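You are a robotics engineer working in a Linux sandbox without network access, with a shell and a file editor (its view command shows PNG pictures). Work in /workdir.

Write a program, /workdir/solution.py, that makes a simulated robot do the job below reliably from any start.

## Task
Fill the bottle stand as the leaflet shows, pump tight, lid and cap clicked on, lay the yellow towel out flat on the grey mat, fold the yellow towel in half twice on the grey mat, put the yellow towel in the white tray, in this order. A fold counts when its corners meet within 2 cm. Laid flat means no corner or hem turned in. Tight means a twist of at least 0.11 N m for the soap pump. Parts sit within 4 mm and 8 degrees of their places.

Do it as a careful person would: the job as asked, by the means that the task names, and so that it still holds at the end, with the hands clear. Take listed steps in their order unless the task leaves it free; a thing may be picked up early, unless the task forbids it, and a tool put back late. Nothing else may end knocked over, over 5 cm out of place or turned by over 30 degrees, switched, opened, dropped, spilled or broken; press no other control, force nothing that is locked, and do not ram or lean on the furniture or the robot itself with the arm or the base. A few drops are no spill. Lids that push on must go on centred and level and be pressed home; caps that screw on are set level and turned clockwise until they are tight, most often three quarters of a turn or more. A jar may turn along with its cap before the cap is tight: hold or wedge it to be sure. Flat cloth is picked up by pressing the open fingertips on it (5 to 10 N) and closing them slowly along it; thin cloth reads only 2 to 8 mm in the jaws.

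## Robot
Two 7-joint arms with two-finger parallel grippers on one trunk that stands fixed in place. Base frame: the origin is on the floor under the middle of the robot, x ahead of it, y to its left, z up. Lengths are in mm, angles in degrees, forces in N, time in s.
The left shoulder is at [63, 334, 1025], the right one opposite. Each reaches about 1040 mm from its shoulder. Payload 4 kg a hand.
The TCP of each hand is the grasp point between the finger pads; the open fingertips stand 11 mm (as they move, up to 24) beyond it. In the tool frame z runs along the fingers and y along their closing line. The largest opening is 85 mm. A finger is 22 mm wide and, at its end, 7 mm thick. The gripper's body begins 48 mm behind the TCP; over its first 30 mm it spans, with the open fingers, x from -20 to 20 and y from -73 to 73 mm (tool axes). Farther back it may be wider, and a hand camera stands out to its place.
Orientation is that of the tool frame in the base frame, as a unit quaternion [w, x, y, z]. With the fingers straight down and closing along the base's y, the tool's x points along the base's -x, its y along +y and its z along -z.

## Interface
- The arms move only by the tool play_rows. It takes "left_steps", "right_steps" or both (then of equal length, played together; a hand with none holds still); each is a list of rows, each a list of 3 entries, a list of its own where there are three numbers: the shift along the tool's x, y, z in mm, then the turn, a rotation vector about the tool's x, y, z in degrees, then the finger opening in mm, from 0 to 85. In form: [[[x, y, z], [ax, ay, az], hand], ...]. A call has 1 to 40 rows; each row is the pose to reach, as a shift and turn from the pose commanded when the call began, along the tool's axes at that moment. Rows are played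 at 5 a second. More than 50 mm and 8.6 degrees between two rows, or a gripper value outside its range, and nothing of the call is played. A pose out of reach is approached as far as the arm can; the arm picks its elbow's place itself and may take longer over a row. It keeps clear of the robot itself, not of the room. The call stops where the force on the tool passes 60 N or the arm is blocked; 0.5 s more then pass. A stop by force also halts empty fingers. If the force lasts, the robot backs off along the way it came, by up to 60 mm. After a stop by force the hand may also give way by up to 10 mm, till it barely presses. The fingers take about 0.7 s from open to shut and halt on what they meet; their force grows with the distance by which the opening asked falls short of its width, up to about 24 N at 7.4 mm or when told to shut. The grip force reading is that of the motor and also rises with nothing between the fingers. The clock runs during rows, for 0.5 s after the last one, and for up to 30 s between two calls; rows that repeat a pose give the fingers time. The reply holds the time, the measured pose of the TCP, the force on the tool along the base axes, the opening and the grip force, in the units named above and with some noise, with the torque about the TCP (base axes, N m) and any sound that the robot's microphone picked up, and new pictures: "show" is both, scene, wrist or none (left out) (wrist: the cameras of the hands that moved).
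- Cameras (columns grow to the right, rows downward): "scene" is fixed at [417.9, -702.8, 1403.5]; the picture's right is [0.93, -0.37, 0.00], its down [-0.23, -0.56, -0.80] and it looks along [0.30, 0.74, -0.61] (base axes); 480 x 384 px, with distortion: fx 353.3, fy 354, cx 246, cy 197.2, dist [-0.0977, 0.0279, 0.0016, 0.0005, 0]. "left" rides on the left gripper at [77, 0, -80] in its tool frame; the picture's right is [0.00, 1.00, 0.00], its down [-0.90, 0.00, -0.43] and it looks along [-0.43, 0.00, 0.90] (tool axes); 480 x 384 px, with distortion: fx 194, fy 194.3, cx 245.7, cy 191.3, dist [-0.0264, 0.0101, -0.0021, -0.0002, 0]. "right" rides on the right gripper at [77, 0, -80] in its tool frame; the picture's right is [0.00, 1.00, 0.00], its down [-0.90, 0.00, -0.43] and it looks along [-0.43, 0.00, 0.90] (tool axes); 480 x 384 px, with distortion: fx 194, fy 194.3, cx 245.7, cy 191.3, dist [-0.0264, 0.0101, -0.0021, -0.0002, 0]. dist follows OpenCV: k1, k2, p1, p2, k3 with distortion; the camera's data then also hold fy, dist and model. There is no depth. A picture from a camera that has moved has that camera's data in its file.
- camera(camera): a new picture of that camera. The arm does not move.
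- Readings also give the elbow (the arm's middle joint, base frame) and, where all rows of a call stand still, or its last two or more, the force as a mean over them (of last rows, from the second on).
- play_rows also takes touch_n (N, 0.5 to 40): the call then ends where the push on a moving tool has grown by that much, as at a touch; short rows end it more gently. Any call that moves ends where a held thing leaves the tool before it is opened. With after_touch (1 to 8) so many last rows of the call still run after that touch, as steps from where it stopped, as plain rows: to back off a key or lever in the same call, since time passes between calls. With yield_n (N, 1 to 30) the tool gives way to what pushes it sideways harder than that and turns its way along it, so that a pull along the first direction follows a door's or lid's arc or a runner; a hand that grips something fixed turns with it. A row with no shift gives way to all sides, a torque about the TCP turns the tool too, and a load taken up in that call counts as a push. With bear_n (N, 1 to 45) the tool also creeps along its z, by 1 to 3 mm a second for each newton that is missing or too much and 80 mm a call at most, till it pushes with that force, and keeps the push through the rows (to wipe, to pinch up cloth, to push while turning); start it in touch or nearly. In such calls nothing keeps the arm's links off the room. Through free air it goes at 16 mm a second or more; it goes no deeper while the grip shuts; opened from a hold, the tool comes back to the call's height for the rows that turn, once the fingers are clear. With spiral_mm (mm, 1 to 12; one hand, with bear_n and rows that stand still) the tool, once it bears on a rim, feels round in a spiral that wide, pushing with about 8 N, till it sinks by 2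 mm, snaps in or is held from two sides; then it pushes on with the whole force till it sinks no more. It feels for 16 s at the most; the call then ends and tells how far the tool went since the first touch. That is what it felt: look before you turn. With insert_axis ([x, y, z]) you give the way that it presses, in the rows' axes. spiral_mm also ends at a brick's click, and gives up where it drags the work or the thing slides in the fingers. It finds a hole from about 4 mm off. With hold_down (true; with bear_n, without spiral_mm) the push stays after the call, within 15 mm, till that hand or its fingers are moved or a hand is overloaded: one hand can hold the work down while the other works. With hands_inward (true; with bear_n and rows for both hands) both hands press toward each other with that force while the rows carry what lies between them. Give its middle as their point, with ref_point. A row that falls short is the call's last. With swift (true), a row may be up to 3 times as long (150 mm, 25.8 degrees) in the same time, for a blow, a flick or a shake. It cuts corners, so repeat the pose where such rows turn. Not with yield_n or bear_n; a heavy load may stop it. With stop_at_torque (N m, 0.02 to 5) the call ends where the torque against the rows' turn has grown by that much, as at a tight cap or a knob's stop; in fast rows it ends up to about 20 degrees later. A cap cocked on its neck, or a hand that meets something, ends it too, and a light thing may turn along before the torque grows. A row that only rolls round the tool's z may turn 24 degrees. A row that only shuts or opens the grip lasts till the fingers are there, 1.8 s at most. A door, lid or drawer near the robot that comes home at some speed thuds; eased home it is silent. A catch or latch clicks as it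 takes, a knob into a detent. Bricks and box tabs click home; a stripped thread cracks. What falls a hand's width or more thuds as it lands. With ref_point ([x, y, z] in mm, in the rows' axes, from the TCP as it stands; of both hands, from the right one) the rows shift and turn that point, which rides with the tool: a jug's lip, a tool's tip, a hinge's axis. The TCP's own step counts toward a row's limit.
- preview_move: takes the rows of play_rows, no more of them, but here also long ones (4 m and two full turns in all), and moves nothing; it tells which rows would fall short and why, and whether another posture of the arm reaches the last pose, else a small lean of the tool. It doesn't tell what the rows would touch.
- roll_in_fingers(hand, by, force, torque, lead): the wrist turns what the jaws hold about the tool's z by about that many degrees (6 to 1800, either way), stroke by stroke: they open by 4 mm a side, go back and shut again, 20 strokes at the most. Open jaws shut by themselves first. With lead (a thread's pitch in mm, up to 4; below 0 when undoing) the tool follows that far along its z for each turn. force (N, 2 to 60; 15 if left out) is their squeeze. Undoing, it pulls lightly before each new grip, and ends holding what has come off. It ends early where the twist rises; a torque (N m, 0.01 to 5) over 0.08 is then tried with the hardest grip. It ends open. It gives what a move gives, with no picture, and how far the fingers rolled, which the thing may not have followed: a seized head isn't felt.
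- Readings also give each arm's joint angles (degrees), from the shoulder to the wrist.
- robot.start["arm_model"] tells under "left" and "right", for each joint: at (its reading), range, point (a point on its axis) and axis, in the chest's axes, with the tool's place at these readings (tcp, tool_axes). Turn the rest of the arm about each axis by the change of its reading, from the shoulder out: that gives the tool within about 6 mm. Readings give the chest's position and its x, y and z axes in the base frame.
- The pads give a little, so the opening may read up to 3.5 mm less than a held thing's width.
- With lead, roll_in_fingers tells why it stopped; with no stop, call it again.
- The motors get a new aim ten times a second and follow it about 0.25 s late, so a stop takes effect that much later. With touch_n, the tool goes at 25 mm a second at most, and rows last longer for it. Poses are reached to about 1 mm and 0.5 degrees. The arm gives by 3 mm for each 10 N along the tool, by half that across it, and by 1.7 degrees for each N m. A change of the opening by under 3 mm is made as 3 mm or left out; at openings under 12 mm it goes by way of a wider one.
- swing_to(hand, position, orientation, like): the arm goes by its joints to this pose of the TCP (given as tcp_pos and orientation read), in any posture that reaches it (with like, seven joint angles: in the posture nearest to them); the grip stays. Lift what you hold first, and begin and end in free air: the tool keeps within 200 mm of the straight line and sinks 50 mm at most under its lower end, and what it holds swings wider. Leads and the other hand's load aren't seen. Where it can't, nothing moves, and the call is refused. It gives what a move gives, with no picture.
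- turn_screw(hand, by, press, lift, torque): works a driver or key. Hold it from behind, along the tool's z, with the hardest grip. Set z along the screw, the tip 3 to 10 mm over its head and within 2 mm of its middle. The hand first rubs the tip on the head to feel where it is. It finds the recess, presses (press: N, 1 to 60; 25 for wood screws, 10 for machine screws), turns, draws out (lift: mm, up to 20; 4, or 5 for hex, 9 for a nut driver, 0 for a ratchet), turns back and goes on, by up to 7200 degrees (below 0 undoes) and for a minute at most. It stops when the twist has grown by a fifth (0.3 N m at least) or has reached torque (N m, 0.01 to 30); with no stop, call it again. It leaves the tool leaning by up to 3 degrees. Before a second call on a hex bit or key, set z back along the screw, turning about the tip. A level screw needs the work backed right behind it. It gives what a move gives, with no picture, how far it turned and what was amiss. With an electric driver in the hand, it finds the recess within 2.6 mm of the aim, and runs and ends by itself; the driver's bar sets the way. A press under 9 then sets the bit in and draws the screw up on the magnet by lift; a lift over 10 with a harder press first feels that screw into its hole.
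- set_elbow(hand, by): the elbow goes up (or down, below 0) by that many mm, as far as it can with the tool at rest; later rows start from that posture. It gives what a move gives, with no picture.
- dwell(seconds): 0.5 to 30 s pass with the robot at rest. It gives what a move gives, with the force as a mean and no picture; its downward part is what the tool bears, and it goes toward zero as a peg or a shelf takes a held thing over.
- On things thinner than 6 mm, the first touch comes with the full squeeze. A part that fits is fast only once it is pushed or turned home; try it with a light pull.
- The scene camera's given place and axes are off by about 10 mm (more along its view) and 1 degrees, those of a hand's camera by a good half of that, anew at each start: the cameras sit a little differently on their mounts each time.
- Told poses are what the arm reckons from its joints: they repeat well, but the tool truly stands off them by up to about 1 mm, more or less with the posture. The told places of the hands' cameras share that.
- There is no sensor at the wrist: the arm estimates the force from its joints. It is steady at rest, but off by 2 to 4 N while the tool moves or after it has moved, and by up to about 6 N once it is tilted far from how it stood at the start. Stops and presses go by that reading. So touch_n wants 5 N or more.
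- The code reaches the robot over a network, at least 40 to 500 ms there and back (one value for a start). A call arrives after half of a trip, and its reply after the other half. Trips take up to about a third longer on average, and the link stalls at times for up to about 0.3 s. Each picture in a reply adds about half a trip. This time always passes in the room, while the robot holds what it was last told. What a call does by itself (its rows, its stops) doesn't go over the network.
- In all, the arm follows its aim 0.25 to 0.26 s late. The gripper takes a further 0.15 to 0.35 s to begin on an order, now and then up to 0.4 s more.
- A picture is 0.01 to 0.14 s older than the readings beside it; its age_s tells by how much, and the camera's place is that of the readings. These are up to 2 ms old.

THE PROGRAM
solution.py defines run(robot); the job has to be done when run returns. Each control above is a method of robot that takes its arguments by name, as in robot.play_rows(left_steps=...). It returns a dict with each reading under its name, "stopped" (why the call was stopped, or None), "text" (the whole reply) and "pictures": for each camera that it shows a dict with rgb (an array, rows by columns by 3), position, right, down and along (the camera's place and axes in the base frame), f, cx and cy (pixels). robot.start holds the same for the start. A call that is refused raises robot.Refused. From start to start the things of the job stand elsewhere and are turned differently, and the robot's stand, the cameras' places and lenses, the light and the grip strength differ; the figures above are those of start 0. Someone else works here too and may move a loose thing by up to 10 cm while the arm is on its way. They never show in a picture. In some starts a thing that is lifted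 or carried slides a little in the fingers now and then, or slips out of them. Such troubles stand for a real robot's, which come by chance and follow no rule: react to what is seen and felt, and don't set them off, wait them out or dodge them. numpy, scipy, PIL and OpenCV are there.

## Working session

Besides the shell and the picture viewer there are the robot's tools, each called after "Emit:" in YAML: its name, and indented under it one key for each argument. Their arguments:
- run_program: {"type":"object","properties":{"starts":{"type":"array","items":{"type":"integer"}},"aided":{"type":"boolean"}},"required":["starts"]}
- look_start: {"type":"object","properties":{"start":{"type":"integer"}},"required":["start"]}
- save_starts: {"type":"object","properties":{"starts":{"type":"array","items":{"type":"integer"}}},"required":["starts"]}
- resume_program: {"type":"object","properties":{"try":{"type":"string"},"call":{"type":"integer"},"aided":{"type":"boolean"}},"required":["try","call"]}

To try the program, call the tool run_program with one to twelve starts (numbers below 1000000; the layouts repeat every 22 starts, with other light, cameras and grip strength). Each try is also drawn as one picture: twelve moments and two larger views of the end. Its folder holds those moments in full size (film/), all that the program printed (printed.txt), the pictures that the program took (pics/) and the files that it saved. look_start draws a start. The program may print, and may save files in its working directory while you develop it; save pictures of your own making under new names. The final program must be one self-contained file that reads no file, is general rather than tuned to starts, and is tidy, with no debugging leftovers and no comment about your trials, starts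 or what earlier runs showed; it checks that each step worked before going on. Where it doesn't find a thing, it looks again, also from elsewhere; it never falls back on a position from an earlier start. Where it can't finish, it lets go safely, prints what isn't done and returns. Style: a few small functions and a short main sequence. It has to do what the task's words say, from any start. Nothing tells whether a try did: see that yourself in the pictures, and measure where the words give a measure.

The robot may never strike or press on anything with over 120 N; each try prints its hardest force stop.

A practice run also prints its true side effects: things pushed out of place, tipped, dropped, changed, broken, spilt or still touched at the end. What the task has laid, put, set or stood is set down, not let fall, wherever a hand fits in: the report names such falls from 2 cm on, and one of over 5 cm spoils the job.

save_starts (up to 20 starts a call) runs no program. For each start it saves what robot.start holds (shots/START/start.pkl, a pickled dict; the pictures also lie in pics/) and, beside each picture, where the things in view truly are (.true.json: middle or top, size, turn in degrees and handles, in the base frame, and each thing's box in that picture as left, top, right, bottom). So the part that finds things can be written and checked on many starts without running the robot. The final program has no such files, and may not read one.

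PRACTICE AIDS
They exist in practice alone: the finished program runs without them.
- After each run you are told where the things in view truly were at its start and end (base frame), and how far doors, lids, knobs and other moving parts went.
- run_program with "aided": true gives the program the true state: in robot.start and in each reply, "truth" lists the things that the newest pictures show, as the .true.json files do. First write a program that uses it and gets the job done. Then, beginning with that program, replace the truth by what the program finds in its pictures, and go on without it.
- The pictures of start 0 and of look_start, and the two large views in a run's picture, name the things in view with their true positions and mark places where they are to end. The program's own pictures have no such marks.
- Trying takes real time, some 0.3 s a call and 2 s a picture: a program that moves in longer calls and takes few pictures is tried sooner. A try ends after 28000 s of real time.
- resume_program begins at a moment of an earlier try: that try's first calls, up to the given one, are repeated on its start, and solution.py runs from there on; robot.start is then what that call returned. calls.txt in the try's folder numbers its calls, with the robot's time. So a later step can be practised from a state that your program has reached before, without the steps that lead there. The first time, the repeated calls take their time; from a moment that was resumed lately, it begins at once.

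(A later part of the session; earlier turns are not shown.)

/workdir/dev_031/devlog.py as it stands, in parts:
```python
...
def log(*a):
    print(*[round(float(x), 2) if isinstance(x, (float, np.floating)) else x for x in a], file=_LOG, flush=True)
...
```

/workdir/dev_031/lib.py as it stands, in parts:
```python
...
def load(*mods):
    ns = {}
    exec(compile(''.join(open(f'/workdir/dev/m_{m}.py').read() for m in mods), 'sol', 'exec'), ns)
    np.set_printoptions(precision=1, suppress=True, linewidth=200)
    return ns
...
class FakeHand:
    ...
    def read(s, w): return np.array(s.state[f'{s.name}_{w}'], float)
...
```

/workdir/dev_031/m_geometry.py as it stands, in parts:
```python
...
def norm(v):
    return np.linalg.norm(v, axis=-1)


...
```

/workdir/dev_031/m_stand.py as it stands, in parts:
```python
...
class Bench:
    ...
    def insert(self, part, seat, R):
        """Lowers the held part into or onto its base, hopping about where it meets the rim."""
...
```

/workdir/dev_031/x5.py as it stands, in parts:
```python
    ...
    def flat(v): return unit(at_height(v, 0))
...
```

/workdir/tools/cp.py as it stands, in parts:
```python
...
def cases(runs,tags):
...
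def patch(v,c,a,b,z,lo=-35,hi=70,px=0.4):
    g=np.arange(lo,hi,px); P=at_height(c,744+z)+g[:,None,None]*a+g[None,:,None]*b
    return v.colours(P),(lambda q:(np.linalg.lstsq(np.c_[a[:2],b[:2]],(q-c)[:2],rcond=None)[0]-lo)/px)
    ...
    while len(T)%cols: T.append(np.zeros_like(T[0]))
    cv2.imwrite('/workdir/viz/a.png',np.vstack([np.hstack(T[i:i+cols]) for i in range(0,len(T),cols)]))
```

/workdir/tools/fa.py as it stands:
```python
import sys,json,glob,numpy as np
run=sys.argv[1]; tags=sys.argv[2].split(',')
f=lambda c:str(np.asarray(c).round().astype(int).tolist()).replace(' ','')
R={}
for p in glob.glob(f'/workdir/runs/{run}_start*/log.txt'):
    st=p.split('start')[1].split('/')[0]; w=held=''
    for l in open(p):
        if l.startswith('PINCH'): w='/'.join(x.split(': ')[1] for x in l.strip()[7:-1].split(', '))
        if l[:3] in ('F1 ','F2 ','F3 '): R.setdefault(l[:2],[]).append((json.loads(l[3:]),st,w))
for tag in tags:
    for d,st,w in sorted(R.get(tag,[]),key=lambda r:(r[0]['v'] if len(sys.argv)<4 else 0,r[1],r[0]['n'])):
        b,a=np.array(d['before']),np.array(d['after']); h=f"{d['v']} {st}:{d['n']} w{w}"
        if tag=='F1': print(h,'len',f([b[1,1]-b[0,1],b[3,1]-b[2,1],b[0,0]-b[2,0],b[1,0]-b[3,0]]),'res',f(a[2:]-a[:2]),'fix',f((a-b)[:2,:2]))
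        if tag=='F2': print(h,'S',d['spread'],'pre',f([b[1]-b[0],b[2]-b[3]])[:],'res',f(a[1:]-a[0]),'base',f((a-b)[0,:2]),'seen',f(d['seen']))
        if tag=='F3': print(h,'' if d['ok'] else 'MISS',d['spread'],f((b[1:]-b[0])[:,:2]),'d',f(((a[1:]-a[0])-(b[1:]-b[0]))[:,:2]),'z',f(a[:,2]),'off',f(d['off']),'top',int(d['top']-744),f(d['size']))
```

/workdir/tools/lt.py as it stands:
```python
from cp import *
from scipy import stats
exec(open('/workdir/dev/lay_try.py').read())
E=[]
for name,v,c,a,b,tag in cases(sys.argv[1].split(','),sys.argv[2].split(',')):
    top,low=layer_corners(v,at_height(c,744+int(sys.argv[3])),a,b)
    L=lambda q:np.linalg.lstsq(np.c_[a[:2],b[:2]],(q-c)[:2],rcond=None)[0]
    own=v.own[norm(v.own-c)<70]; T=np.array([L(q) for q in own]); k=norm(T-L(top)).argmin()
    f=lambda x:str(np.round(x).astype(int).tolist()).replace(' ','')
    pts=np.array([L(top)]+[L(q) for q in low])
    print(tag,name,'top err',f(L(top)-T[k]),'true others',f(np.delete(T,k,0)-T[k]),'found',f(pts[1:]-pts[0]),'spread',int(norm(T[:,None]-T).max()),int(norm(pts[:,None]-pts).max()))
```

```bash
cd /workdir; cat tools/zoom.py; for s in 32 16 3 10 25 54 13; do echo "== $s"; grep -n "^PHASE\|^SHUT\|^PINCH\|^TRIAL\|^FLAT" runs/032_start$s/log.txt | cut -c1-90 | awk -F: '{printf "%s | ", $2 $3 $4}' | sed 's/TRIAL/\nTRIAL/g' | cut -c1-900; echo; done | head -c 9000
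```

```text
import sys,pickle,cv2,numpy as np
# zoom.py out cols half size RUN start:pic ...   crops round the towel's true centre
out,cols,half,size,run=sys.argv[1],int(sys.argv[2]),float(sys.argv[3]),int(sys.argv[4]),sys.argv[5]
import glob
tiles=[]
for a in sys.argv[6:]:
    s,n=a.split(':'); f=glob.glob(f'runs/{run}_start{s}/v/{int(n):03d}_*.pkl')[0]
    d=pickle.load(open(f,'rb')); p=d['pic']; t=[t for t in d['truth'] if 'towel' in t['name']]
    c=np.array(t[0]['centre'] if t else (715,90,750.)); A=np.array([p[k] for k in ('right','down','along')])
    l=A@(c-np.array(p['position'])); px=np.array([p['cx'],p['cy']])+p['f']*l[:2]/l[2]; h=half/l[2]*p['f']
    M=np.array([[size/2/h,0,size/2-px[0]*size/2/h],[0,size/2/h,size*0.375-px[1]*size/2/h]])
    im=cv2.warpAffine(np.ascontiguousarray(p['rgb'][...,::-1]),M,(size,size*3//4),flags=cv2.INTER_CUBIC)
    cv2.putText(im,a,(4,14),0,0.5,(0,0,255),1); tiles.append(im)
while len(tiles)%cols: tiles.append(np.zeros_like(tiles[0]))
cv2.imwrite(out,np.vstack([np.hstack(tiles[i:i+cols]) for i in range(0,len(tiles),cols)]))
== 32

TRIAL 1 74.6 {'end1' 14, 'widen1' 70, 'ahead' | SHUT 2.14 0.15 0.0 | PINCH {'right' 0.0} | SHUT 6.22 0.18 4.8 | PINCH {'right' 4.0} | SHUT 2.84 -0.08 4.0 | SHUT 5.54 -0.02 3.6 | PINCH {'left' 4.0, 'right' 3.6} | FLAT [-1.4  6.5 -7.7 -2. ] 9.99 1.02 | SHUT 2.83 0.65 4.4 | SHUT 3.48 0.4 6.5 | PINCH {'left' 4.0, 'right' 6.1} | PHASE pinched 94 | PHASE carried 96 | PHASE opened 99 | 
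TRIAL 2 222.4 {'end1' 14, 'widen1' 85, 'ahead' | SHUT 10.3 0.31 7.2 | SHUT 10.01 0.07 6.5 | PINCH {'right' 3.2, 'left' 4.4} | FLAT [-1.4  5.1  2.5  4.9] -5.65 1.0 | SHUT 2.87 0.57 6.8 | SHUT 3.37 0.08 7.2 | PINCH {'left' 4.0, 'right' 2.9} | PHASE pinched 148 | PHASE carried 150 | PHASE opened 153 | SHUT 5.02 29.98 6.5 | PINCH {'left' 6.5} | PHASE pinched 174 | PHASE carried 176 | PHASE opened 178 | SHUT 14.01 -0.78 16.7 | PINCH {'right' 16.0} | PHASE pinched 204 | PHASE carried 206 | PHASE opened 209 | 

== 16

TRIAL 1 79.3 {'end1' 16, 'widen1' 0, 'retreat1' | SHUT -0.17 0.13 3.8 | PINCH {'right' 3.8} | SHUT 3.03 0.24 4.5 | SHUT 2.78 -0.49 6.3 | PINCH {'left' 3.8, 'right' 5.6} | FLAT [-1.2 -2.8 -9.6  0.4] 0.47 1.03 | SHUT 3.23 0.16 4.5 | SHUT 2.65 0.32 3.8 | PINCH {'left' 4.5, 'right' 3.8} | PHASE pinched 84 | PHASE carried 86 | PHASE opened 88 | 
TRIAL 2 210.2 {'end1' 14, 'widen1' 85, 'ahead' | SHUT 8.68 0.03 6.3 | SHUT 10.52 0.24 3.5 | PINCH {'right' 5.6, 'left' 3.5} | FLAT [-1.4  6.1 -1.8 -0.1] -4.31 1.01 | SHUT 2.95 0.98 3.8 | SHUT 2.98 0.07 6.3 | PINCH {'left' 3.8, 'right' 2.8} | PHASE pinched 137 | PHASE carried 139 | PHASE opened 142 | SHUT 5.52 29.78 6.6 | PINCH {'left' 6.6} | PHASE pinched 163 | PHASE carried 165 | PHASE opened 167 | SHUT 12.16 -0.81 14.3 | PINCH {'right' 14.0} | PHASE pinched 193 | PHASE carried 195 | PHASE opened 198 | 

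== 3

TRIAL 1 75.4 {'end1' 14, 'widen1' 85, 'ahead' | SHUT 1.65 -0.13 4.5 | PINCH {'right' 4.5} | FLAT [ 6.   1.2 -1.9 -1.9] -26.76 0.99 | SHUT 3.01 0.49 5.2 | SHUT 3.13 0.3 4.5 | PINCH {'left' 5.2, 'right' 3.8} | PHASE pinched 67 | PHASE carried 69 | PHASE opened 72 | 
TRIAL 2 162.5 {'end1' 14, 'widen1' 70, 'ahead' | SHUT 15.23 -0.9 5.2 | SHUT 7.32 0.37 3.1 | PINCH {'right' 4.9, 'left' 3.1} | FLAT [-4.4  6.9 -2.  -3.5] -0.54 1.01 | SHUT 3.25 0.08 3.8 | SHUT 3.3 0.24 5.6 | PINCH {'left' 3.8, 'right' 5.2} | PHASE pinched 120 | PHASE carried 122 | PHASE opened 125 | SHUT 5.38 29.36 7.3 | PINCH {'left' 7.3} | PHASE pinched 146 | PHASE carried 148 | PHASE opened 150 | SHUT 16.06 -0.59 18.5 | PINCH {'right' 17.5} | PHASE pinched 176 | PHASE carried 178 | PHASE opened 181 | 

== 10

TRIAL 1 77.0 {'end1' 14, 'widen1' 70, 'ahead' | SHUT 1.58 -0.01 4.0 | PINCH {'right' 4.0} | SHUT 2.88 0.48 6.4 | SHUT 2.79 -0.85 5.9 | PINCH {'left' 4.0, 'right' 4.4} | FLAT [-1.1  1.5 -5.3  1. ] 6.75 1.02 | SHUT 3.06 0.25 7.9 | SHUT 2.72 0.8 4.8 | PINCH {'left' 6.8, 'right' 4.4} | PHASE pinched 84 | PHASE carried 86 | PHASE opened 89 | 
TRIAL 2 211.4 {'end1' 14, 'widen1' 85, 'ahead' | SHUT 8.39 -0.08 5.9 | SHUT 9.18 -0.14 6.8 | PINCH {'right' 5.3, 'left' 5.9} | FLAT [-6.  -1.2  3.9  0.3] -5.41 1.02 | SHUT 2.43 0.5 4.4 | SHUT 3.03 0.32 4.4 | PINCH {'left' 4.0, 'right' 4.4} | PHASE pinched 137 | PHASE carried 139 | PHASE opened 142 | SHUT 5.08 29.87 7.7 | PINCH {'left' 7.7} | PHASE pinched 163 | PHASE carried 165 | PHASE opened 167 | SHUT 12.45 -0.79 18.0 | PINCH {'right' 16.7} | PHASE pinched 193 | PHASE carried 195 | PHASE opened 198 | 

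== 25

TRIAL 1 75.2 {'end1' 14, 'widen1' 85, 'ahead' | SHUT 1.91 -0.2 3.9 | PINCH {'right' 3.9} | FLAT [ 6.1  1.4 -3.3  0.7] -23.22 0.99 | SHUT 2.72 0.33 4.8 | SHUT 2.79 0.56 5.9 | PINCH {'left' 4.8, 'right' 4.5} | PHASE pinched 67 | PHASE carried 69 | PHASE opened 72 | 
TRIAL 2 164.4 {'end1' 14, 'widen1' 70, 'ahead' | SHUT 8.68 0.14 6.7 | SHUT 7.77 0.1 4.8 | PINCH {'right' 5.9, 'left' 3.9} | FLAT [-7.4 -2.5 17.5  1.4] 14.3 0.99 | SHUT 2.95 0.48 3.9 | SHUT 3.48 -0.41 2.8 | PINCH {'left' 3.9, 'right' 2.5} | FLAT [ 1.8 -7.2 -7.4  3. ] 4.58 1.02 | SHUT 3.19 0.49 5.9 | SHUT 2.67 0.49 3.1 | PINCH {'left' 4.5, 'right' 2.8} | PHASE pinched 138 | PHASE carried 140 | PHASE opened 143 | SHUT 5.42 30.08 7.6 | PINCH {'left' 7.6} | PHASE pinched 164 | PHASE carried 166 | PHASE opened 168 | SHUT 11.92 -0.62 17.1 | PINCH {'right' 16.5} | PHASE pinched 194 | PHASE carried 196 | PHASE opened 199 | 

== 54

TRIAL 1 85.1 {'end1' 14, 'widen1' 70, 'ahead' | SHUT 2.82 0.02 4.3 | PINCH {'right' 4.3} | FLAT [ 4.7  5.  -1.5 -3.3] -21.41 0.99 | SHUT 2.39 0.24 5.9 | SHUT 3.19 0.73 5.9 | PINCH {'left' 5.0, 'right' 5.6} | PHASE pinched 67 | PHASE carried 69 | PHASE opened 72 | 
TRIAL 2 192.1 {'end1' 14, 'widen1' 85, 'ahead' | SHUT 10.38 0.11 4.0 | SHUT 8.19 -0.23 6.9 | PINCH {'right' 4.0, 'left' 5.0} | FLAT [-2.4  6.8  6.6 -0.6] -11.57 1.0 | SHUT 2.69 0.31 5.9 | SHUT 3.15 -0.1 3.6 | PINCH {'left' 4.3, 'right' 3.3} | FLAT [-1.  -5.7 -2.3  0.7] -1.02 1.02 | SHUT 2.97 0.0 6.9 | SHUT 3.17 0.48 3.3 | PINCH {'left' 4.3, 'right' 3.3} | PHASE pinched 138 | PHASE carried 140 | PHASE opened 143 | SHUT 6.2 30.08 11.2 | PINCH {'left' 11.2} | PHASE pinched 164 | PHASE carried 166 | PHASE opened 168 | SHUT 11.65 -0.56 20.8 | PINCH {'right' 19.1} | PHASE pinched 194 | PHASE carried 196 | PHASE opened 199 | 

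== 13

TRIAL 1 80.8 {'end1' 16, 'widen1' 0, 'retreat1' | SHUT 5.2 0.01 7.6 | PINCH {'right' 4.1} | SHUT 2.76 0.16 7.6 | SHUT 2.76 -0.66 7.6 | PINCH {'left' 5.9, 'right' 5.1} | FLAT [ 2.6  9.7 -9.1  0.1] 6.78 1.02 | SHUT 3.4 0.49 5.7 | SHUT 2.28 1.03 6.5 | PINCH {'left' 5.1, 'right' 4.9} | PHASE pinched 84 | PHASE carried 86 | PHASE opened 88 | 
TRIAL 2 217.8 {'end1' 14, 'widen1' 70, 'ahead' | SHUT 6.97 -0.02 4.9 | SHUT 8.75 0.14 5.1 | PINCH {'right' 4.3, 'left' 4.9} | FLAT [-7.1  4.8  1.5 -4. ] -9.9 1.01 | SHUT 2.78 0.32 6.5 | SHUT 3.25 0.81 8.9 | PINCH {'left' 4.3, 'right' 4.9} | PHASE pinched 136 | PHASE carried 138 | PHASE opened 141 | SHUT 6.64 30.07 9.2 | PINCH {'left' 8.1} | PHASE pinched 162 | PHASE carried 164 | PHASE opened 166 | SHUT 11.45 -0.49 20.8 | PINCH {'right' 19.7} | PHASE pinched 192 | PHASE carried 194 | PHASE opened 197 | 
```

```bash
cd /workdir; cat > tools/ph.py <<'E'
import sys,pickle,cv2,glob,numpy as np
# ph.py cols RUN start:pic ... crops round the fingers
cols,run=int(sys.argv[1]),sys.argv[2]; T=[]
for a in sys.argv[3:]:
    s,n=a.split(':'); f=glob.glob(f'/workdir/runs/{run}_start{s}/v/{int(n):03d}_*.pkl')[0]; d=pickle.load(open(f,'rb'))
    im=cv2.resize(np.ascontiguousarray(d['pic']['rgb'][150:330,145:345,::-1]),None,fx=1.6,fy=1.6,interpolation=cv2.INTER_CUBIC)
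    cv2.putText(im,a+d['cam'][0],(4,14),0,0.5,(0,0,255),1); T.append(im)
while len(T)%cols: T.append(np.zeros_like(T[0]))
cv2.imwrite('/workdir/viz/a.png',np.vstack([np.hstack(T[i:i+cols]) for i in range(0,len(T),cols)]))
E
python3 tools/ph.py 4 032 32:94 32:96 32:148 32:150 16:84 16:86 16:137 16:139 10:84 10:86 10:137 10:139
```

```text
(no output)
```

View /workdir/viz/a.png

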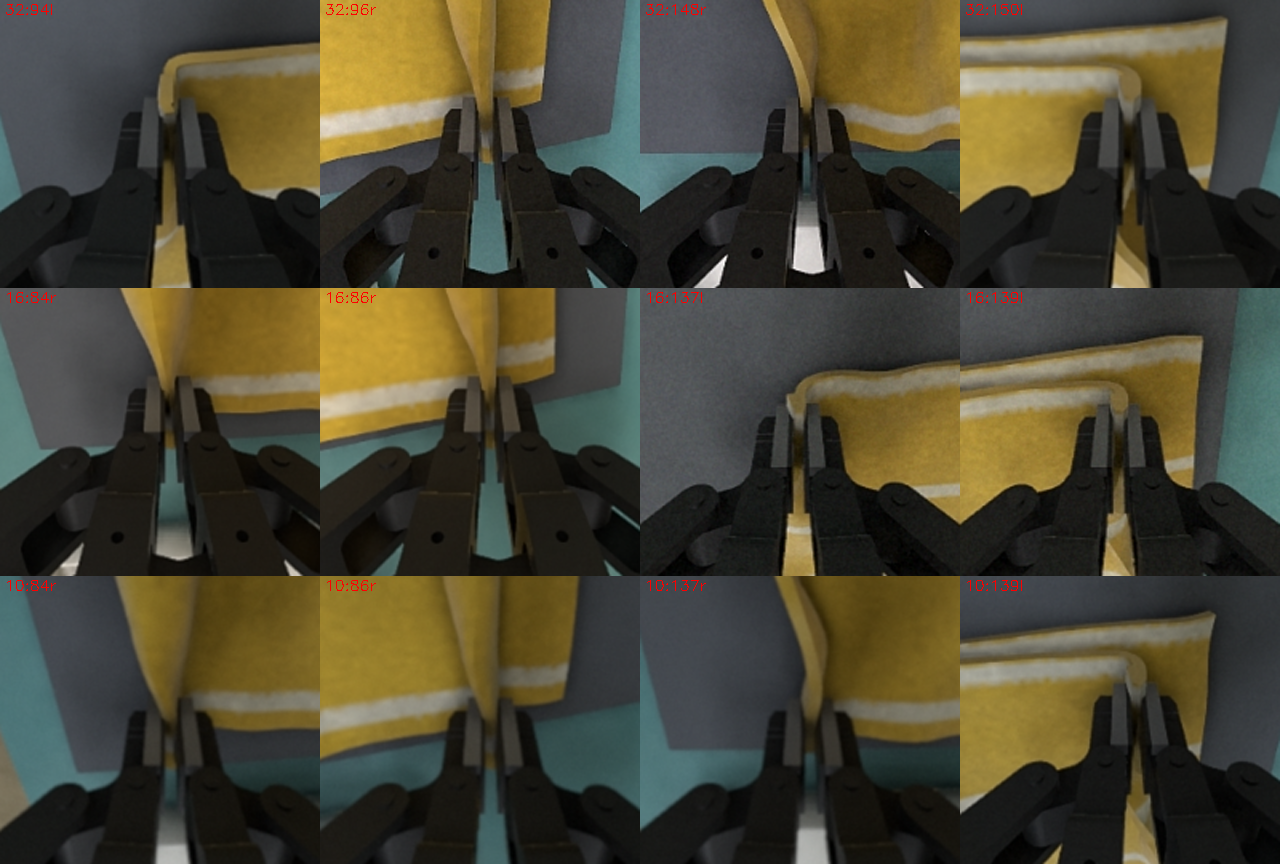

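```bash
cd /workdir; python3 tools/flat.py 029,030,031,032 "kind=='lay' and b<0.97" | sort -k4 -n | cut -c1-120; echo; python3 tools/flat.py 029,030,031,032 "kind=='lay' and b>=0.97" | awk '{print $4}' | sort -n | tr '\n' ' '
```

```text
032 18:93 lay 1.37 AA [[93,138],[104,183]] [6.0, 6.8] 0.45 -> 0.52 
032 18:127 lay 1.51 XA [[114,184],[119,170]] [7.9, 5.2] 0.55 -> 0.49 
032 18:110 lay 1.59 XA [[108,137],[109,173]] [7.6, 4.3] 0.52 -> 0.55 
032 18:144 lay 1.72 AX [[6,95],[2,85]] [10.0, 2.9] 0.49 -> 0.82 
032 35:123 lay 1.72 AA [[131,151],[107,140]] [4.8, 5.6] 0.36 -> 0.39 
032 35:106 lay 1.74 AA [[176,197],[131,147]] [6.4, 4.8] 0.48 -> 0.36 
031 21:54 lay 1.77 AA [[3,173],[129,179]] [3.9, 3.9] 0.63 -> 0.85 
032 35:140 lay 1.84 AA [[31,86],[75,82]] [5.2, 6.0] 0.39 -> 0.81 
032 8:123 lay 1.88 AA [[131,140],[134,136]] [4.8, 6.0] 0.43 -> 0.45 
031 18:84 lay 1.91 XA [[80,210],[7,281]] [2.9, 3.6] 0.96 -> 0.59 the towel has slipped
030 10:148 lay 1.94 AA [[138,148],[139,140]] [4.8, 4.8] 0.45 -> 0.37 
030 8:99 lay 1.96 AX [[1,271],[51,259]] [4.3, 5.6] 0.96 -> 0.85 
031 18:70 lay 1.99 XA [[3,248],[40,269]] [0.4, 9.2] 0.98 -> 0.96 the fingers missed the
030 18:53 lay 2.0 XA [[39,249],[5,267]] [4.0, 4.3] 0.98 -> 0.36 a move stopped: stoppe
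030 8:116 lay 2.02 AX [[40,241],[1,234]] [3.6, 0.0] 0.85 -> 0.85 the fingers missed the
030 8:82 lay 2.09 AA [[49,241],[2,217]] [6.0, 4.3] 0.93 -> 0.96 
030 8:51 lay 2.1 XX [[46,225],[1,161]] [9.2, 4.8] 0.72 -> 0.91 
032 21:88 lay 2.1 XA [[1,31],[4,29]] [3.9, 3.5] 0.53 -> 0.48 
032 5:104 lay 2.21 XX [[12,17],[6,15]] [7.2, 6.5] 0.51 -> 0.42 
032 8:140 lay 2.23 AA [[1,54],[1,27]] [4.3, 5.6] 0.45 -> 0.5 
032 25:88 lay 2.26 XX [[10,14],[9,11]] [5.9, 3.9] 0.51 -> 0.95 
031 21:36 lay 2.27 XA [[3,294],[3,203]] [5.1, 5.5] 0.78 -> 0.63 
032 35:89 lay 2.28 XX [[6,24],[9,14]] [6.8, 2.8] 0.51 -> 0.48 
032 8:106 lay 2.29 XX [[7,15],[11,12]] [7.6, 6.0] 0.52 -> 0.43 
030 10:165 lay 2.31 AA [[2,6],[4,8]] [5.9, 5.3] 0.37 -> 0.42 
032 5:137 lay 2.32 AA [[1,34],[2,73]] [4.9, 4.3] 0.57 -> 0.59 
030 10:131 lay 2.38 XX [[1,5],[5,14]] [7.3, 3.5] 0.51 -> 0.45 
030 8:68 lay 2.38 XX [[4,299],[3,265]] [0.0, 2.4] 0.91 -> 0.93 the fingers missed the
032 18:36 lay 2.42 XA [[3,287],[3,293]] [4.8, 4.3] 0.96 -> 0.48 the towel has slipped
032 5:121 lay 2.49 AA [[107,112],[129,138]] [6.8, 5.9] 0.42 -> 0.57 

1.68 1.94 1.95 2.01 2.02 2.14 2.24 2.27 2.27 2.28 2.28 2.29 2.32 2.34 2.36 2.37 2.38 2.38 2.4 2.4 2.4 2.41 2.42 2.45 2.46 2.48 2.49 2.49 2.51 2.51 2.51 2.52 2.53 2.53 2.54 2.56 
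```

```bash
cd /workdir; for r in 031 032; do for f in runs/${r}_start*/log.txt; do s=${f#*start}; s=${s%/*}; grep -B1 -A1 "^STRETCH" $f | grep -v "^#\|^--" | tr '\n' ' ' | sed "s/STRETCH/\n$r $s/g" | cut -c1-150; done; done | grep -v "^$" | head -50; grep -A12 "PLAN lay 2.42" runs/032_start18/log.txt | cut -c1-260 | head -5;  awk '/PLAN lay 2.42/{f=1} f&&/^(HELD|STRETCH|TROUBLE|PINCH)/{print; n++} n>4{exit}' runs/032_start18/log.txt
```

```text
031 16 0.0 False [[-0.0, 2.0, 1.0], [-1.0, -1.0, -0.0]] [[-3.3, 0.4, 0.6], [-0.9, -0.2, 1.5]] 
031 18 28.3 True [[-1.0, 1.0, -1.0], [2.0, 1.0, -1.0]] [[5.4, -4.3, -0.7], [-2.1, 2.5, -1.1]] 
031 18 50.0 True [[-5.0, 3.0, 1.0], [5.0, -3.0, -1.0]] [[1.5, -0.8, 0.0], [1.2, 0.1, -0.4]] 
031 18 50.0 True [[-4.0, 3.0, 1.0], [4.0, -2.0, -2.0]] [[2.3, -1.7, 0.7], [1.5, 0.8, -0.7]] 
031 21 11.02 False [[-2.0, 3.0, 1.0], [3.0, -3.0, -0.0]] [[3.4, -2.5, 0.3], [-3.7, 4.1, 0.1]] 
031 21 50.0 True [[2.0, -4.0, -0.0], [-1.0, 3.0, 1.0]] [[-1.4, 2.2, 1.1], [0.6, -0.6, 0.9]] 
031 21 0.0 False [[-0.0, -0.0, 0.0], [1.0, 0.0, -0.0]] [[-0.3, -0.1, -0.1], [-1.2, -0.3, 2.0]] 
031 5 0.0 False [[0.0, -0.0, -0.0], [-1.0, -2.0, 0.0]] [[-2.2, -0.3, 1.3], [0.2, 0.1, -0.4]] 
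031 8 25.0 True [[-0.0, 3.0, 1.0], [-1.0, -4.0, 1.0]] [[0.1, -2.8, 0.0], [-1.1, 0.3, 0.0]] 
032 10 0.0 False [[-0.0, 2.0, 0.0], [-0.0, -1.0, -1.0]] [[-1.1, -2.5, -2.1], [-1.1, 0.6, -0.1]] 
032 10 6.7 False [[-0.0, -3.0, 0.0], [-1.0, 3.0, -1.0]] [[0.1, 4.5, -0.7], [-0.6, -3.4, -1.1]] 
032 13 0.0 False [[-1.0, -1.0, 0.0], [1.0, -0.0, -1.0]] [[0.4, 1.1, 1.4], [2.9, 3.2, -0.6]] 
032 13 9.5 False [[-3.0, -4.0, -0.0], [-1.0, 2.0, -0.0]] [[1.2, 6.5, -1.3], [1.5, -5.9, -0.3]] 
032 16 0.0 False [[1.0, 1.0, -1.0], [-0.0, -2.0, -0.0]] [[-3.9, 0.5, 0.8], [-1.2, 0.4, -0.5]] 
032 16 14.56 True [[-1.0, -0.0, 1.0], [-3.0, -3.0, -3.0]] [[0.4, 1.9, 0.7], [0.8, -4.0, -0.7]] 
032 18 27.79 True [[-4.0, 4.0, 1.0], [4.0, -4.0, 2.0]] [[0.3, -1.3, 0.1], [1.7, 0.6, 0.2]] 
032 18 50.0 True [[-7.0, 7.0, -0.0], [9.0, -8.0, -0.0]] [[3.3, -3.4, -1.6], [-2.3, 2.9, -0.2]] 
032 18 0.0 False [[-1.0, -1.0, 1.0], [-0.0, 0.0, 0.0]] [[2.5, -0.9, -0.8], [1.5, 0.4, -0.3]] 
032 18 34.44 True [[0.0, 2.0, 0.0], [2.0, -1.0, 1.0]] [[5.4, -4.5, 0.5], [-3.2, 3.2, 0.4]] 
032 18 50.0 True [[1.0, 1.0, 3.0], [3.0, 1.0, -0.0]] [[-1.2, 2.7, -0.6], [5.4, -3.6, -0.2]] 
032 21 21.03 True [[-6.0, 5.0, 1.0], [5.0, -6.0, 0.0]] [[2.1, -0.3, 0.0], [-1.5, 1.1, 2.5]] 
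032 21 22.96 False [[-7.0, 6.0, 0.0], [8.0, -9.0, 1.0]] [[-0.2, 0.9, -0.1], [0.4, -0.8, -0.2]] 
032 21 46.27 True [[-3.0, 4.0, 0.0], [3.0, -4.0, 0.0]] [[1.9, 0.6, 1.2], [-2.1, 1.5, 0.1]] 
032 25 10.8 False [[-1.0, -3.0, -1.0], [-1.0, 2.0, -2.0]] [[-0.4, 7.5, -0.5], [1.3, -5.0, -0.8]] 
032 25 0.0 False [[0.0, 1.0, -0.0], [-0.0, -1.0, -0.0]] [[0.0, 2.5, -1.4], [0.3, 2.0, -1.9]] 
032 3 13.99 False [[1.0, -5.0, 2.0], [-0.0, 6.0, -0.0]] [[-0.1, 4.1, -1.1], [-0.8, -4.3, -0.8]] 
032 32 0.0 False [[0.0, -1.0, -1.0], [0.0, -1.0, -0.0]] [[0.3, 2.0, 0.4], [0.5, 0.9, 2.0]] 
032 32 13.79 True [[-0.0, -1.0, -0.0], [-1.0, 1.0, -1.0]] [[0.8, 3.2, 1.8], [-0.1, -3.8, -0.2]] 
032 35 13.9 False [[-0.0, -4.0, 1.0], [-1.0, 5.0, 0.0]] [[0.6, 6.1, 1.1], [0.3, -5.3, -1.6]] 
032 35 50.0 True [[-0.0, 2.0, -0.0], [-1.0, -1.0, -1.0]] [[-0.6, -2.9, -1.8], [-1.6, 2.5, -0.9]] 
032 35 50.0 True [[-1.0, 18.0, -1.0], [-1.0, -15.0, -0.0]] [[-1.1, -2.6, -0.7], [-2.1, 1.3, -0.7]] 
032 35 50.0 True [[0.0, -4.0, 1.0], [1.0, 2.0, -0.0]] [[-1.1, 3.3, 0.3], [-0.6, -0.9, -2.8]] 
032 35 0.0 False [[0.0, 1.0, -0.0], [-1.0, -1.0, 1.0]] [[-0.2, 0.1, -0.3], [-1.0, 1.5, -1.8]] 
032 5 0.19 False [[1.0, -1.0, -1.0], [0.0, 1.0, -1.0]] [[-2.2, 1.3, 1.2], [-1.0, -0.9, 0.5]] 
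032 5 11.69 True [[-1.0, 1.0, -1.0], [-2.0, -0.0, 3.0]] [[-0.7, 3.7, 0.9], [-0.5, -2.6, 0.0]] 
032 5 0.0 False [[2.0, -1.0, 0.0], [-0.0, 1.0, 1.0]] [[-1.7, 1.8, 1.8], [-1.0, -0.4, 1.3]] 
032 5 13.39 True [[1.0, -2.0, 1.0], [-2.0, 1.0, -1.0]] [[0.4, 1.7, 0.4], [-0.2, -1.9, -0.1]] 
032 5 50.0 True [[-1.0, 6.0, -0.0], [0.0, -7.0, -1.0]] [[-3.7, -1.0, 2.2], [0.5, 2.1, 1.8]] 
032 54 16.3 True [[-1.0, -5.0, 1.0], [-0.0, 4.0, -1.0]] [[-0.9, 3.7, -0.8], [0.7, -3.1, -1.7]] 
032 54 0.0 False [[0.0, 0.0, 0.0], [0.0, -0.0, -0.0]] [[0.0, 0.7, -2.3], [0.6, -0.3, -0.8]] 
032 8 22.12 True [[1.0, 5.0, -2.0], [-4.0, -5.0, -1.0]] [[-0.3, -4.7, -0.6], [-2.9, 1.3, -1.5]] 
032 8 31.59 True [[-1.0, 2.0, -0.0], [-1.0, -5.0, -3.0]] [[-1.1, 3.1, 0.1], [-0.5, -4.3, -1.2]] 
032 8 17.0 False [[1.0, 6.0, -0.0], [1.0, -6.0, -0.0]] [[0.0, -5.7, 0.4], [-0.7, 0.5, 0.0]] 
032 8 22.3 True [[-0.0, -5.0, 1.0], [-0.0, 4.0, -1.0]] [[0.8, 1.8, -0.3], [-0.8, -3.1, -1.2]] 
PLAN lay 2.42 0.26 [[291.0, -496.0], [486.0, -710.0]] [('left', 88, False, [316.0, -490.0, 776.0]), ('right', -47, True, [500.0, -670.0, 775.0])]
#37 t=88.1 rt=166 play_rows {'swift': True} | r n=7 p=[332.3, -627.7, 1035.0] w=85.2 gf=0.1 F=[1.5, -0.1, -1.3] Tz=0.05 q=[79, -57, 64, 103, 59, 99, -60]
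#38 t=93.3 rt=171 play_rows {'swift': True} | l n=19 p=[329.6, -492.6, 812.4] w=43.9 gf=0.0 F=[1.9, -1.3, 0.2] Tz=0.15 q=[64, 72, -9, 36, -11, 41, -145]
#39 t=95.5 rt=175 play_rows {'swift': True} | r n=7 p=[483.2, -690.8, 812.9] w=44.4 gf=0.1 F=[1.0, 0.5, -0.4] Tz=0.0 q=[104, -78, 92, 82, 78, 90, -54]
#40 t=96.8 rt=178 play_rows {} | l n=3 p=[328.1, -492.2, 773.3] w=43.9 gf=0.0 F=[1.9, -1.0, 1.1] Tz=-0.14 q=[64, 75, -10, 37, -12, 37, -144] | r n=3 p=[484.3, -689.2, 771.9] w=44.4 gf=0.4 F=[1.8, 1.2, 0.1] Tz=0.1 q=[104, -82, 94, 83, 81, 87, -54]
PINCH {'left': 4.8, 'right': 4.3}
HELD {'left': (5.2, [4.1, -3.7, -0.8]), 'right': (4.3, [-0.8, 2.4, -0.2])}
STRETCH 27.79 True [[-4.0, 4.0, 1.0], [4.0, -4.0, 2.0]] [[0.3, -1.3, 0.1], [1.7, 0.6, 0.2]]
HELD {'left': (0.0, [2.9, -2.0, -0.6]), 'right': (4.3, [0.1, 0.6, 1.2])}
TROUBLE the towel has slipped out of the fingers
```

```bash
cd /workdir; cat > /tmp/xx.py <<'E'
import sys; sys.argv=['',"026,027,028,029,030,031,032","False"]; exec(open('/workdir/tools/flat.py').read().split("if __name__")[0])
for run,s,n,a,b,plan,w,tr,c in rows:
    if plan[0]!='lay' or all(h[2] for h in plan[3]): continue
    e=plan[2]; d=[int(np.linalg.norm(c-q,axis=1).min()) for q in e]
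    if max(d)>15: continue
    m=c.mean(0) if a>0.7 else None
    t=(e[1]-e[0])/np.linalg.norm(e[1]-e[0]); inw=np.array([-t[1],t[0]]); out=[]
    for k,h in enumerate(plan[3]):
        bis=inw+(t if k==0 else -t); az=np.radians(h[1]); x=np.array([np.cos(az),np.sin(az)])
        out.append('A' if h[2] else f"{abs(x@bis)/1.414:.1f}")
    print(run,f'{s}:{n}',out,w,a,'->',b,tr)
E
python3 /tmp/xx.py
```

```text
026 32:51 ['0.0', '0.7'] None 0.92 -> 0.92 the arm finds no way
026 8:51 ['A', '0.0'] [6.4, 4.3] 0.75 -> 0.99 
027 8:51 ['A', '0.0'] [4.3, 4.3] 0.76 -> 0.99 
028 16:51 ['A', '0.0'] [3.8, 5.9] 0.85 -> 0.99 
028 18:89 ['0.0', 'A'] [6.5, 7.2] 0.5 -> 0.47 
028 18:106 ['0.0', 'A'] [6.8, 7.2] 0.47 -> 0.46 
028 18:123 ['0.0', 'A'] [6.0, 6.8] 0.46 -> 0.47 
028 18:140 ['0.0', 'A'] [4.8, 7.2] 0.47 -> 0.47 
028 18:157 ['0.0', 'A'] [4.8, 6.5] 0.47 -> 0.48 
028 32:51 ['0.0', '0.7'] None 0.88 -> 0.88 the arm finds no way
028 8:51 ['A', '0.0'] [4.8, 7.1] 0.76 -> 0.99 
029 18:36 ['0.0', 'A'] [3.6, 4.3] 0.96 -> 0.98 
029 8:51 ['A', '0.0'] [6.9, 4.3] 0.79 -> 1.0 
030 10:131 ['0.0', '1.0'] [7.3, 3.5] 0.51 -> 0.45 
030 16:51 ['1.0', '0.0'] [6.3, 3.8] 0.85 -> 0.97 
030 18:36 ['0.0', 'A'] [3.6, 4.3] 0.95 -> 0.98 
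030 25:132 ['0.0', '1.0'] [3.6, 3.9] 0.52 -> 0.98 
030 32:135 ['0.0', '1.0'] [3.6, 3.6] 0.52 -> 0.98 
030 8:68 ['0.0', '1.0'] [0.0, 2.4] 0.91 -> 0.93 the fingers missed the
031 18:36 ['0.0', 'A'] [3.1, 4.0] 0.94 -> 0.99 
031 21:36 ['1.0', 'A'] [5.1, 5.5] 0.78 -> 0.63 
031 21:71 ['0.0', 'A'] [3.9, 3.9] 0.85 -> 0.99 
031 8:51 ['A', '0.0'] [4.3, 4.8] 0.76 -> 1.0 
032 10:105 ['0.0', '1.0'] [5.3, 5.9] 0.51 -> 0.99 
032 13:104 ['0.0', '1.0'] [4.3, 4.9] 0.52 -> 0.99 
032 16:104 ['0.0', '1.0'] [5.6, 3.5] 0.52 -> 0.97 
032 18:36 ['0.0', 'A'] [4.8, 4.3] 0.96 -> 0.48 the towel has slipped
032 18:144 ['A', '1.0'] [10.0, 2.9] 0.49 -> 0.82 
032 21:36 ['0.0', 'A'] [4.3, 3.9] 0.95 -> 1.0 
032 21:88 ['0.0', 'A'] [3.9, 3.5] 0.53 -> 0.48 
032 21:105 ['0.0', 'A'] [5.1, 4.3] 0.48 -> 0.98 
032 25:88 ['0.0', '1.0'] [5.9, 3.9] 0.51 -> 0.95 
032 3:88 ['1.0', '1.0'] [4.9, 3.1] 0.51 -> 0.99 
032 32:115 ['0.0', '1.0'] [3.2, 4.4] 0.5 -> 0.97 
032 35:89 ['0.0', '1.0'] [6.8, 2.8] 0.51 -> 0.48 
032 5:104 ['1.0', '0.0'] [7.2, 6.5] 0.51 -> 0.42 
032 54:88 ['0.0', '1.0'] [4.0, 5.0] 0.5 -> 0.98 
032 8:51 ['A', '0.0'] [4.3, 6.0] 0.74 -> 1.0 
032 8:106 ['0.0', '1.0'] [7.6, 6.0] 0.52 -> 0.43 
```

```bash
cd /workdir; grep -H "^PLAN slide\|^STAGE\|^PLAN tray" runs/032_start*/log.txt | sed 's/runs.032_//; s/.log.txt//' | cut -c1-150; python3 tools/fa.py 032 F2,F3 x; grep -h "^PLAN fold" runs/032_start*/log.txt | grep -v "), (" | head -8
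```

```text
start10:STAGE -71.39 1.0 90.08
start10:PLAN slide 0.34 right 0 16 179 [10, 4, 0, 0, 0, 0]
start10:PLAN tray 0.4 0.4 right -94 0 0 4 [644.0, -308.0, 775.0]
start13:STAGE -99.45 1.0 93.4
start13:PLAN slide 0.32 right 0 20 179 [10, 4, 0, 0, 0, 0]
start13:PLAN tray 0.4 0.4 right -90 0 0 2 [638.0, -317.0, 775.0]
start16:STAGE -97.1 1.0 91.13
start16:PLAN slide 0.3 left 0 24 -180 [12, 6, 0, 0, 0, 0]
start16:PLAN tray 0.4 0.4 right -90 0 0 -2 [627.0, -345.0, 775.0]
start25:STAGE -59.75 1.0 86.28
start25:PLAN slide 0.32 right 0 20 174 [14, 8, 2, 0, 0, 0]
start25:PLAN tray 0.4 0.4 right -98 0 0 4 [633.0, -334.0, 775.0]
start3:STAGE -55.39 1.0 86.14
start3:PLAN slide 0.3 right 0 24 170 [14, 8, 4, 0, 0, 0]
start3:PLAN tray 0.4 0.4 right -102 0 0 9 [633.0, -334.0, 775.0]
start32:STAGE -70.27 1.0 90.09
start32:PLAN slide 0.32 right 0 20 177 [12, 6, 0, 0, 0, 0]
start32:PLAN tray 0.4 0.4 right -99 0 0 10 [646.0, -309.0, 775.0]
start54:STAGE -70.01 1.0 90.13
start54:PLAN slide 0.34 right 0 16 179 [10, 6, 0, 0, 0, 0]
start54:PLAN tray 0.4 0.4 right -94 0 0 4 [646.0, -313.0, 775.0]
C 10:177 w7.7 S 17 pre [[3,-2,9],[9,-13,21]] res [[3,-2,5],[11,-2,9],[-4,6,20]] base [2,-1] seen [[0,10],[0,-145],[-151,-145],[-150,6]]
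C 13:176 w8.1 S 19 pre [[7,-3,16],[8,-8,20]] res [[7,-1,6],[15,5,10],[-3,12,18]] base [0,0] seen [[-5,13],[-10,-146],[-155,-146],[-160,6]]
C 16:177 w6.6 S 26 pre [[4,-20,12],[13,-13,10]] res [[4,-18,7],[6,-4,4],[3,8,6]] base [-1,0] seen [[0,3],[3,-152],[-146,-155],[-153,12]]
C 25:178 w7.6 S 15 pre [[4,2,7],[10,2,13]] res [[5,3,5],[15,4,10],[3,4,20]] base [3,-2] seen [[5,5],[4,-148],[-152,-143],[-152,9]]
C 3:160 w7.3 S 33 pre [[7,-24,9],[15,-6,9]] res [[6,-25,6],[8,-2,10],[3,9,12]] base [-2,-1] seen [[4,10],[8,-154],[-138,-157],[-155,4]]
C 32:188 w6.5 S 27 pre [[3,-19,12],[11,-16,19]] res [[4,-18,4],[14,-5,3],[3,9,8]] base [-1,-1] seen [[5,8],[15,-150],[-136,-158],[-156,4]]
C 54:178 w11.2 S 17 pre [[13,-7,4],[16,0,19]] res [[12,-7,2],[17,-2,6],[13,-5,19]] base [-3,-1] seen [[4,6],[-9,-138],[-163,-139],[-164,13]]
slide 10:187 w7.7  [17, 18] [[3,-2],[11,-2],[-4,6]] d [[-1,-1],[-4,2],[-5,4]] z [3,8,13,23] off [-38,132] top 36 [147,151,152,141]
M 10:205 w16.7  [18, 25] [[2,-3],[7,0],[-9,10]] d [[6,-7],[5,-9],[-1,-8]] z [3,7,11,31] off [-9,-4] top 43 [127,133,131,131]
slide 13:186 w8.1  [19, 22] [[7,-1],[16,4],[-3,12]] d [[0,1],[-2,1],[-3,3]] z [3,9,13,21] off [-17,153] top 36 [171,157,146,139]
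H 13:204 w19.7  [22, 24] [[7,0],[14,5],[-6,15]] d [[-1,-2],[-5,-2],[-9,-6]] z [3,9,14,21] off [1,-5] top 35 [148,137,121,134]
slide 16:187 w6.6  [26, 25] [[5,-18],[6,-4],[3,8]] d [[0,0],[2,0],[2,-1]] z [3,9,6,10] off [-42,169] top 38 [159,161,154,152]
M 16:205 w14.0  [25, 30] [[5,-18],[8,-4],[5,7]] d [[-8,-7],[-10,-9],[-13,-2]] z [4,10,9,12] off [-1,-5] top 36 [129,142,125,138]
slide 25:188 w7.6  [15, 15] [[5,3],[15,4],[3,4]] d [[-2,-1],[-4,3],[-7,3]] z [3,8,13,23] off [-55,136] top 37 [151,145,153,141]
H 25:206 w16.5  [15, 15] [[3,2],[11,7],[-4,7]] d [[-5,-2],[-9,-4],[-10,-2]] z [3,9,14,23] off [-5,-4] top 37 [133,140,121,128]
slide 3:170 w7.3  [33, 37] [[5,-25],[8,-2],[3,9]] d [[-2,2],[-4,4],[-7,4]] z [3,9,10,12] off [-38,150] top 38 [153,166,152,152]
L 3:188 w17.5  [37, 41] [[3,-23],[4,2],[-4,13]] d [[0,2],[-8,3],[-8,5]] z [3,9,7,5] off [0,-5] top 49 [103,142,145,112]
slide 32:198 w6.5  [27, 30] [[3,-18],[14,-6],[3,9]] d [[-3,0],[-3,1],[-7,3]] z [4,9,7,11] off [-39,144] top 35 [152,162,155,153]
L 32:216 w16.0  [30, 37] [[0,-18],[11,-5],[-4,12]] d [[-2,-4],[-10,-1],[-11,1]] z [3,10,9,7] off [-3,-3] top 37 [129,148,132,140]
slide 54:188 w11.2  [17, 14] [[12,-7],[17,-2],[13,-5]] d [[-1,-1],[-3,3],[-5,3]] z [3,6,7,22] off [-45,132] top 42 [163,147,152,142]
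H 54:206 w19.1  [14, 29] [[11,-8],[14,1],[8,-2]] d [[11,-12],[4,-13],[-3,-8]] z [7,8,11,24] off [-4,-4] top 39 [138,142,126,138]
PLAN fold 0.29 -88.94 [('left', 2, 9, 30, 27)]
PLAN fold 0.29 -84.94 [('left', 5, 8, 30, 27)]
PLAN fold 0.28 -89.46 [('left', 2, 11, 30, 31)]
PLAN fold 0.29 -86.7 [('left', 4, 9, 30, 28)]
PLAN fold 0.28 -84.11 [('left', 6, 9, 30, 31)]
PLAN fold 0.29 -88.62 [('left', 2, 9, 30, 27)]
PLAN fold 0.29 -89.07 [('left', 1, 9, 30, 27)]
```

```bash
cd /workdir/tools; python3 lt.py 032,031 F3 16 | cut -c1-170; python3 cp.py 032,031 F3 16 5 c; python3 -c "
import cv2; a=cv2.imread('/workdir/viz/a.png'); print(a.shape)"
```

```text
F3 10:205 top err [-2,-4] true others [[-10,2],[-17,12],[-21,11]] found [[-20,15]] spread 23 25
F3 13:204 top err [-1,0] true others [[-14,10],[-21,11],[-23,7]] found [[-24,9]] spread 24 25
F3 16:205 top err [0,-2] true others [[-9,5],[-9,30],[-9,18]] found [[-12,-28],[-12,-28]] spread 31 30
F3 25:206 top err [8,-1] true others [[-13,6],[-11,6],[-15,3]] found [[-22,5]] spread 15 22
F3 3:188 top err [0,-2] true others [[-9,19],[-8,41],[-6,14]] found [[-25,-8],[-25,-8]] spread 41 26
F3 32:216 top err [6,-1] true others [[-12,14],[-7,36],[-12,20]] found [[-7,2],[-1,-18]] spread 36 21
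F3 54:206 top err [9,1] true others [[3,-11],[-16,10],[-13,2]] found [[-5,-8],[-5,-8]] spread 28 9
(526, 1315, 3)
```

View /workdir/viz/a.png

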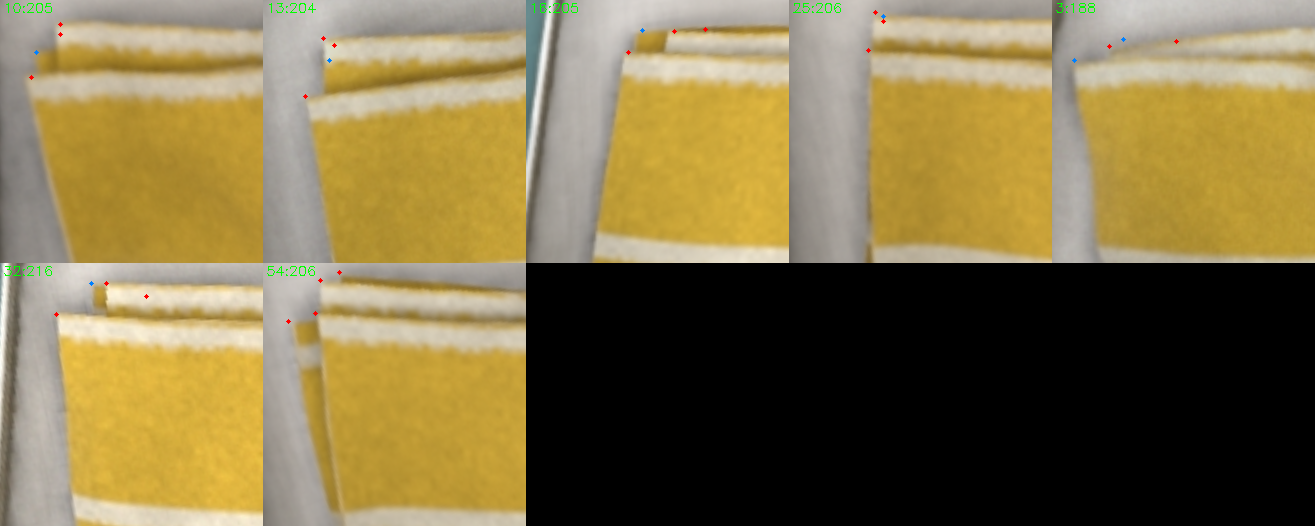

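```bash
cd /workdir/tools; cat > /tmp/hc.py <<'E'
import sys; sys.path.insert(0,'/workdir/tools'); from cp import *
T=[]
for name,v,c,a,b,tag in list(cases(['032','030','029'],['F3']))[:18]:
    im,to=patch(v,c,a,b,16,-36,76,0.5); r,g,bl=np.moveaxis(np.log(im+4),-1,0)
    w1=ndimage.gaussian_filter(r-bl,1.5); w2=ndimage.gaussian_filter(g-bl,1.5)
    pale=(w1<0.4)&(r>np.log(110))
    print(name,np.histogram(w2[pale],np.arange(-0.04,0.24,0.02))[0]//40)
    t=np.clip((w2+0.02)*1100,0,255).astype(np.uint8); t=cv2.applyColorMap(t,cv2.COLORMAP_JET); cv2.putText(t,name,(3,220),0,0.45,(255,255,255),1); T.append(t)
while len(T)%6: T.append(np.zeros_like(T[0]))
cv2.imwrite('/workdir/viz/a.png',np.vstack([np.hstack(T[i:i+6]) for i in range(0,len(T),6)]))
E
python3 /tmp/hc.py
```

```text
Traceback (most recent call last):
  File "/tmp/hc.py", line 3, in <module>
    for name,v,c,a,b,tag in list(cases(['032','030','029'],['F3']))[:18]:
                            ~~~~^^^^^^^^^^^^^^^^^^^^^^^^^^^^^^^^^^^
  File "/workdir/tools/cp.py", line 16, in cases
    elif d['pics']: yield f'{s}:{d["pics"][0]}',V(run,s,d['pics'][0]),w[0],level(w[3]-w[0]),level(w[1]-w[0]),l[:2]
         ~^^^^^^^^
KeyError: 'pics'
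```

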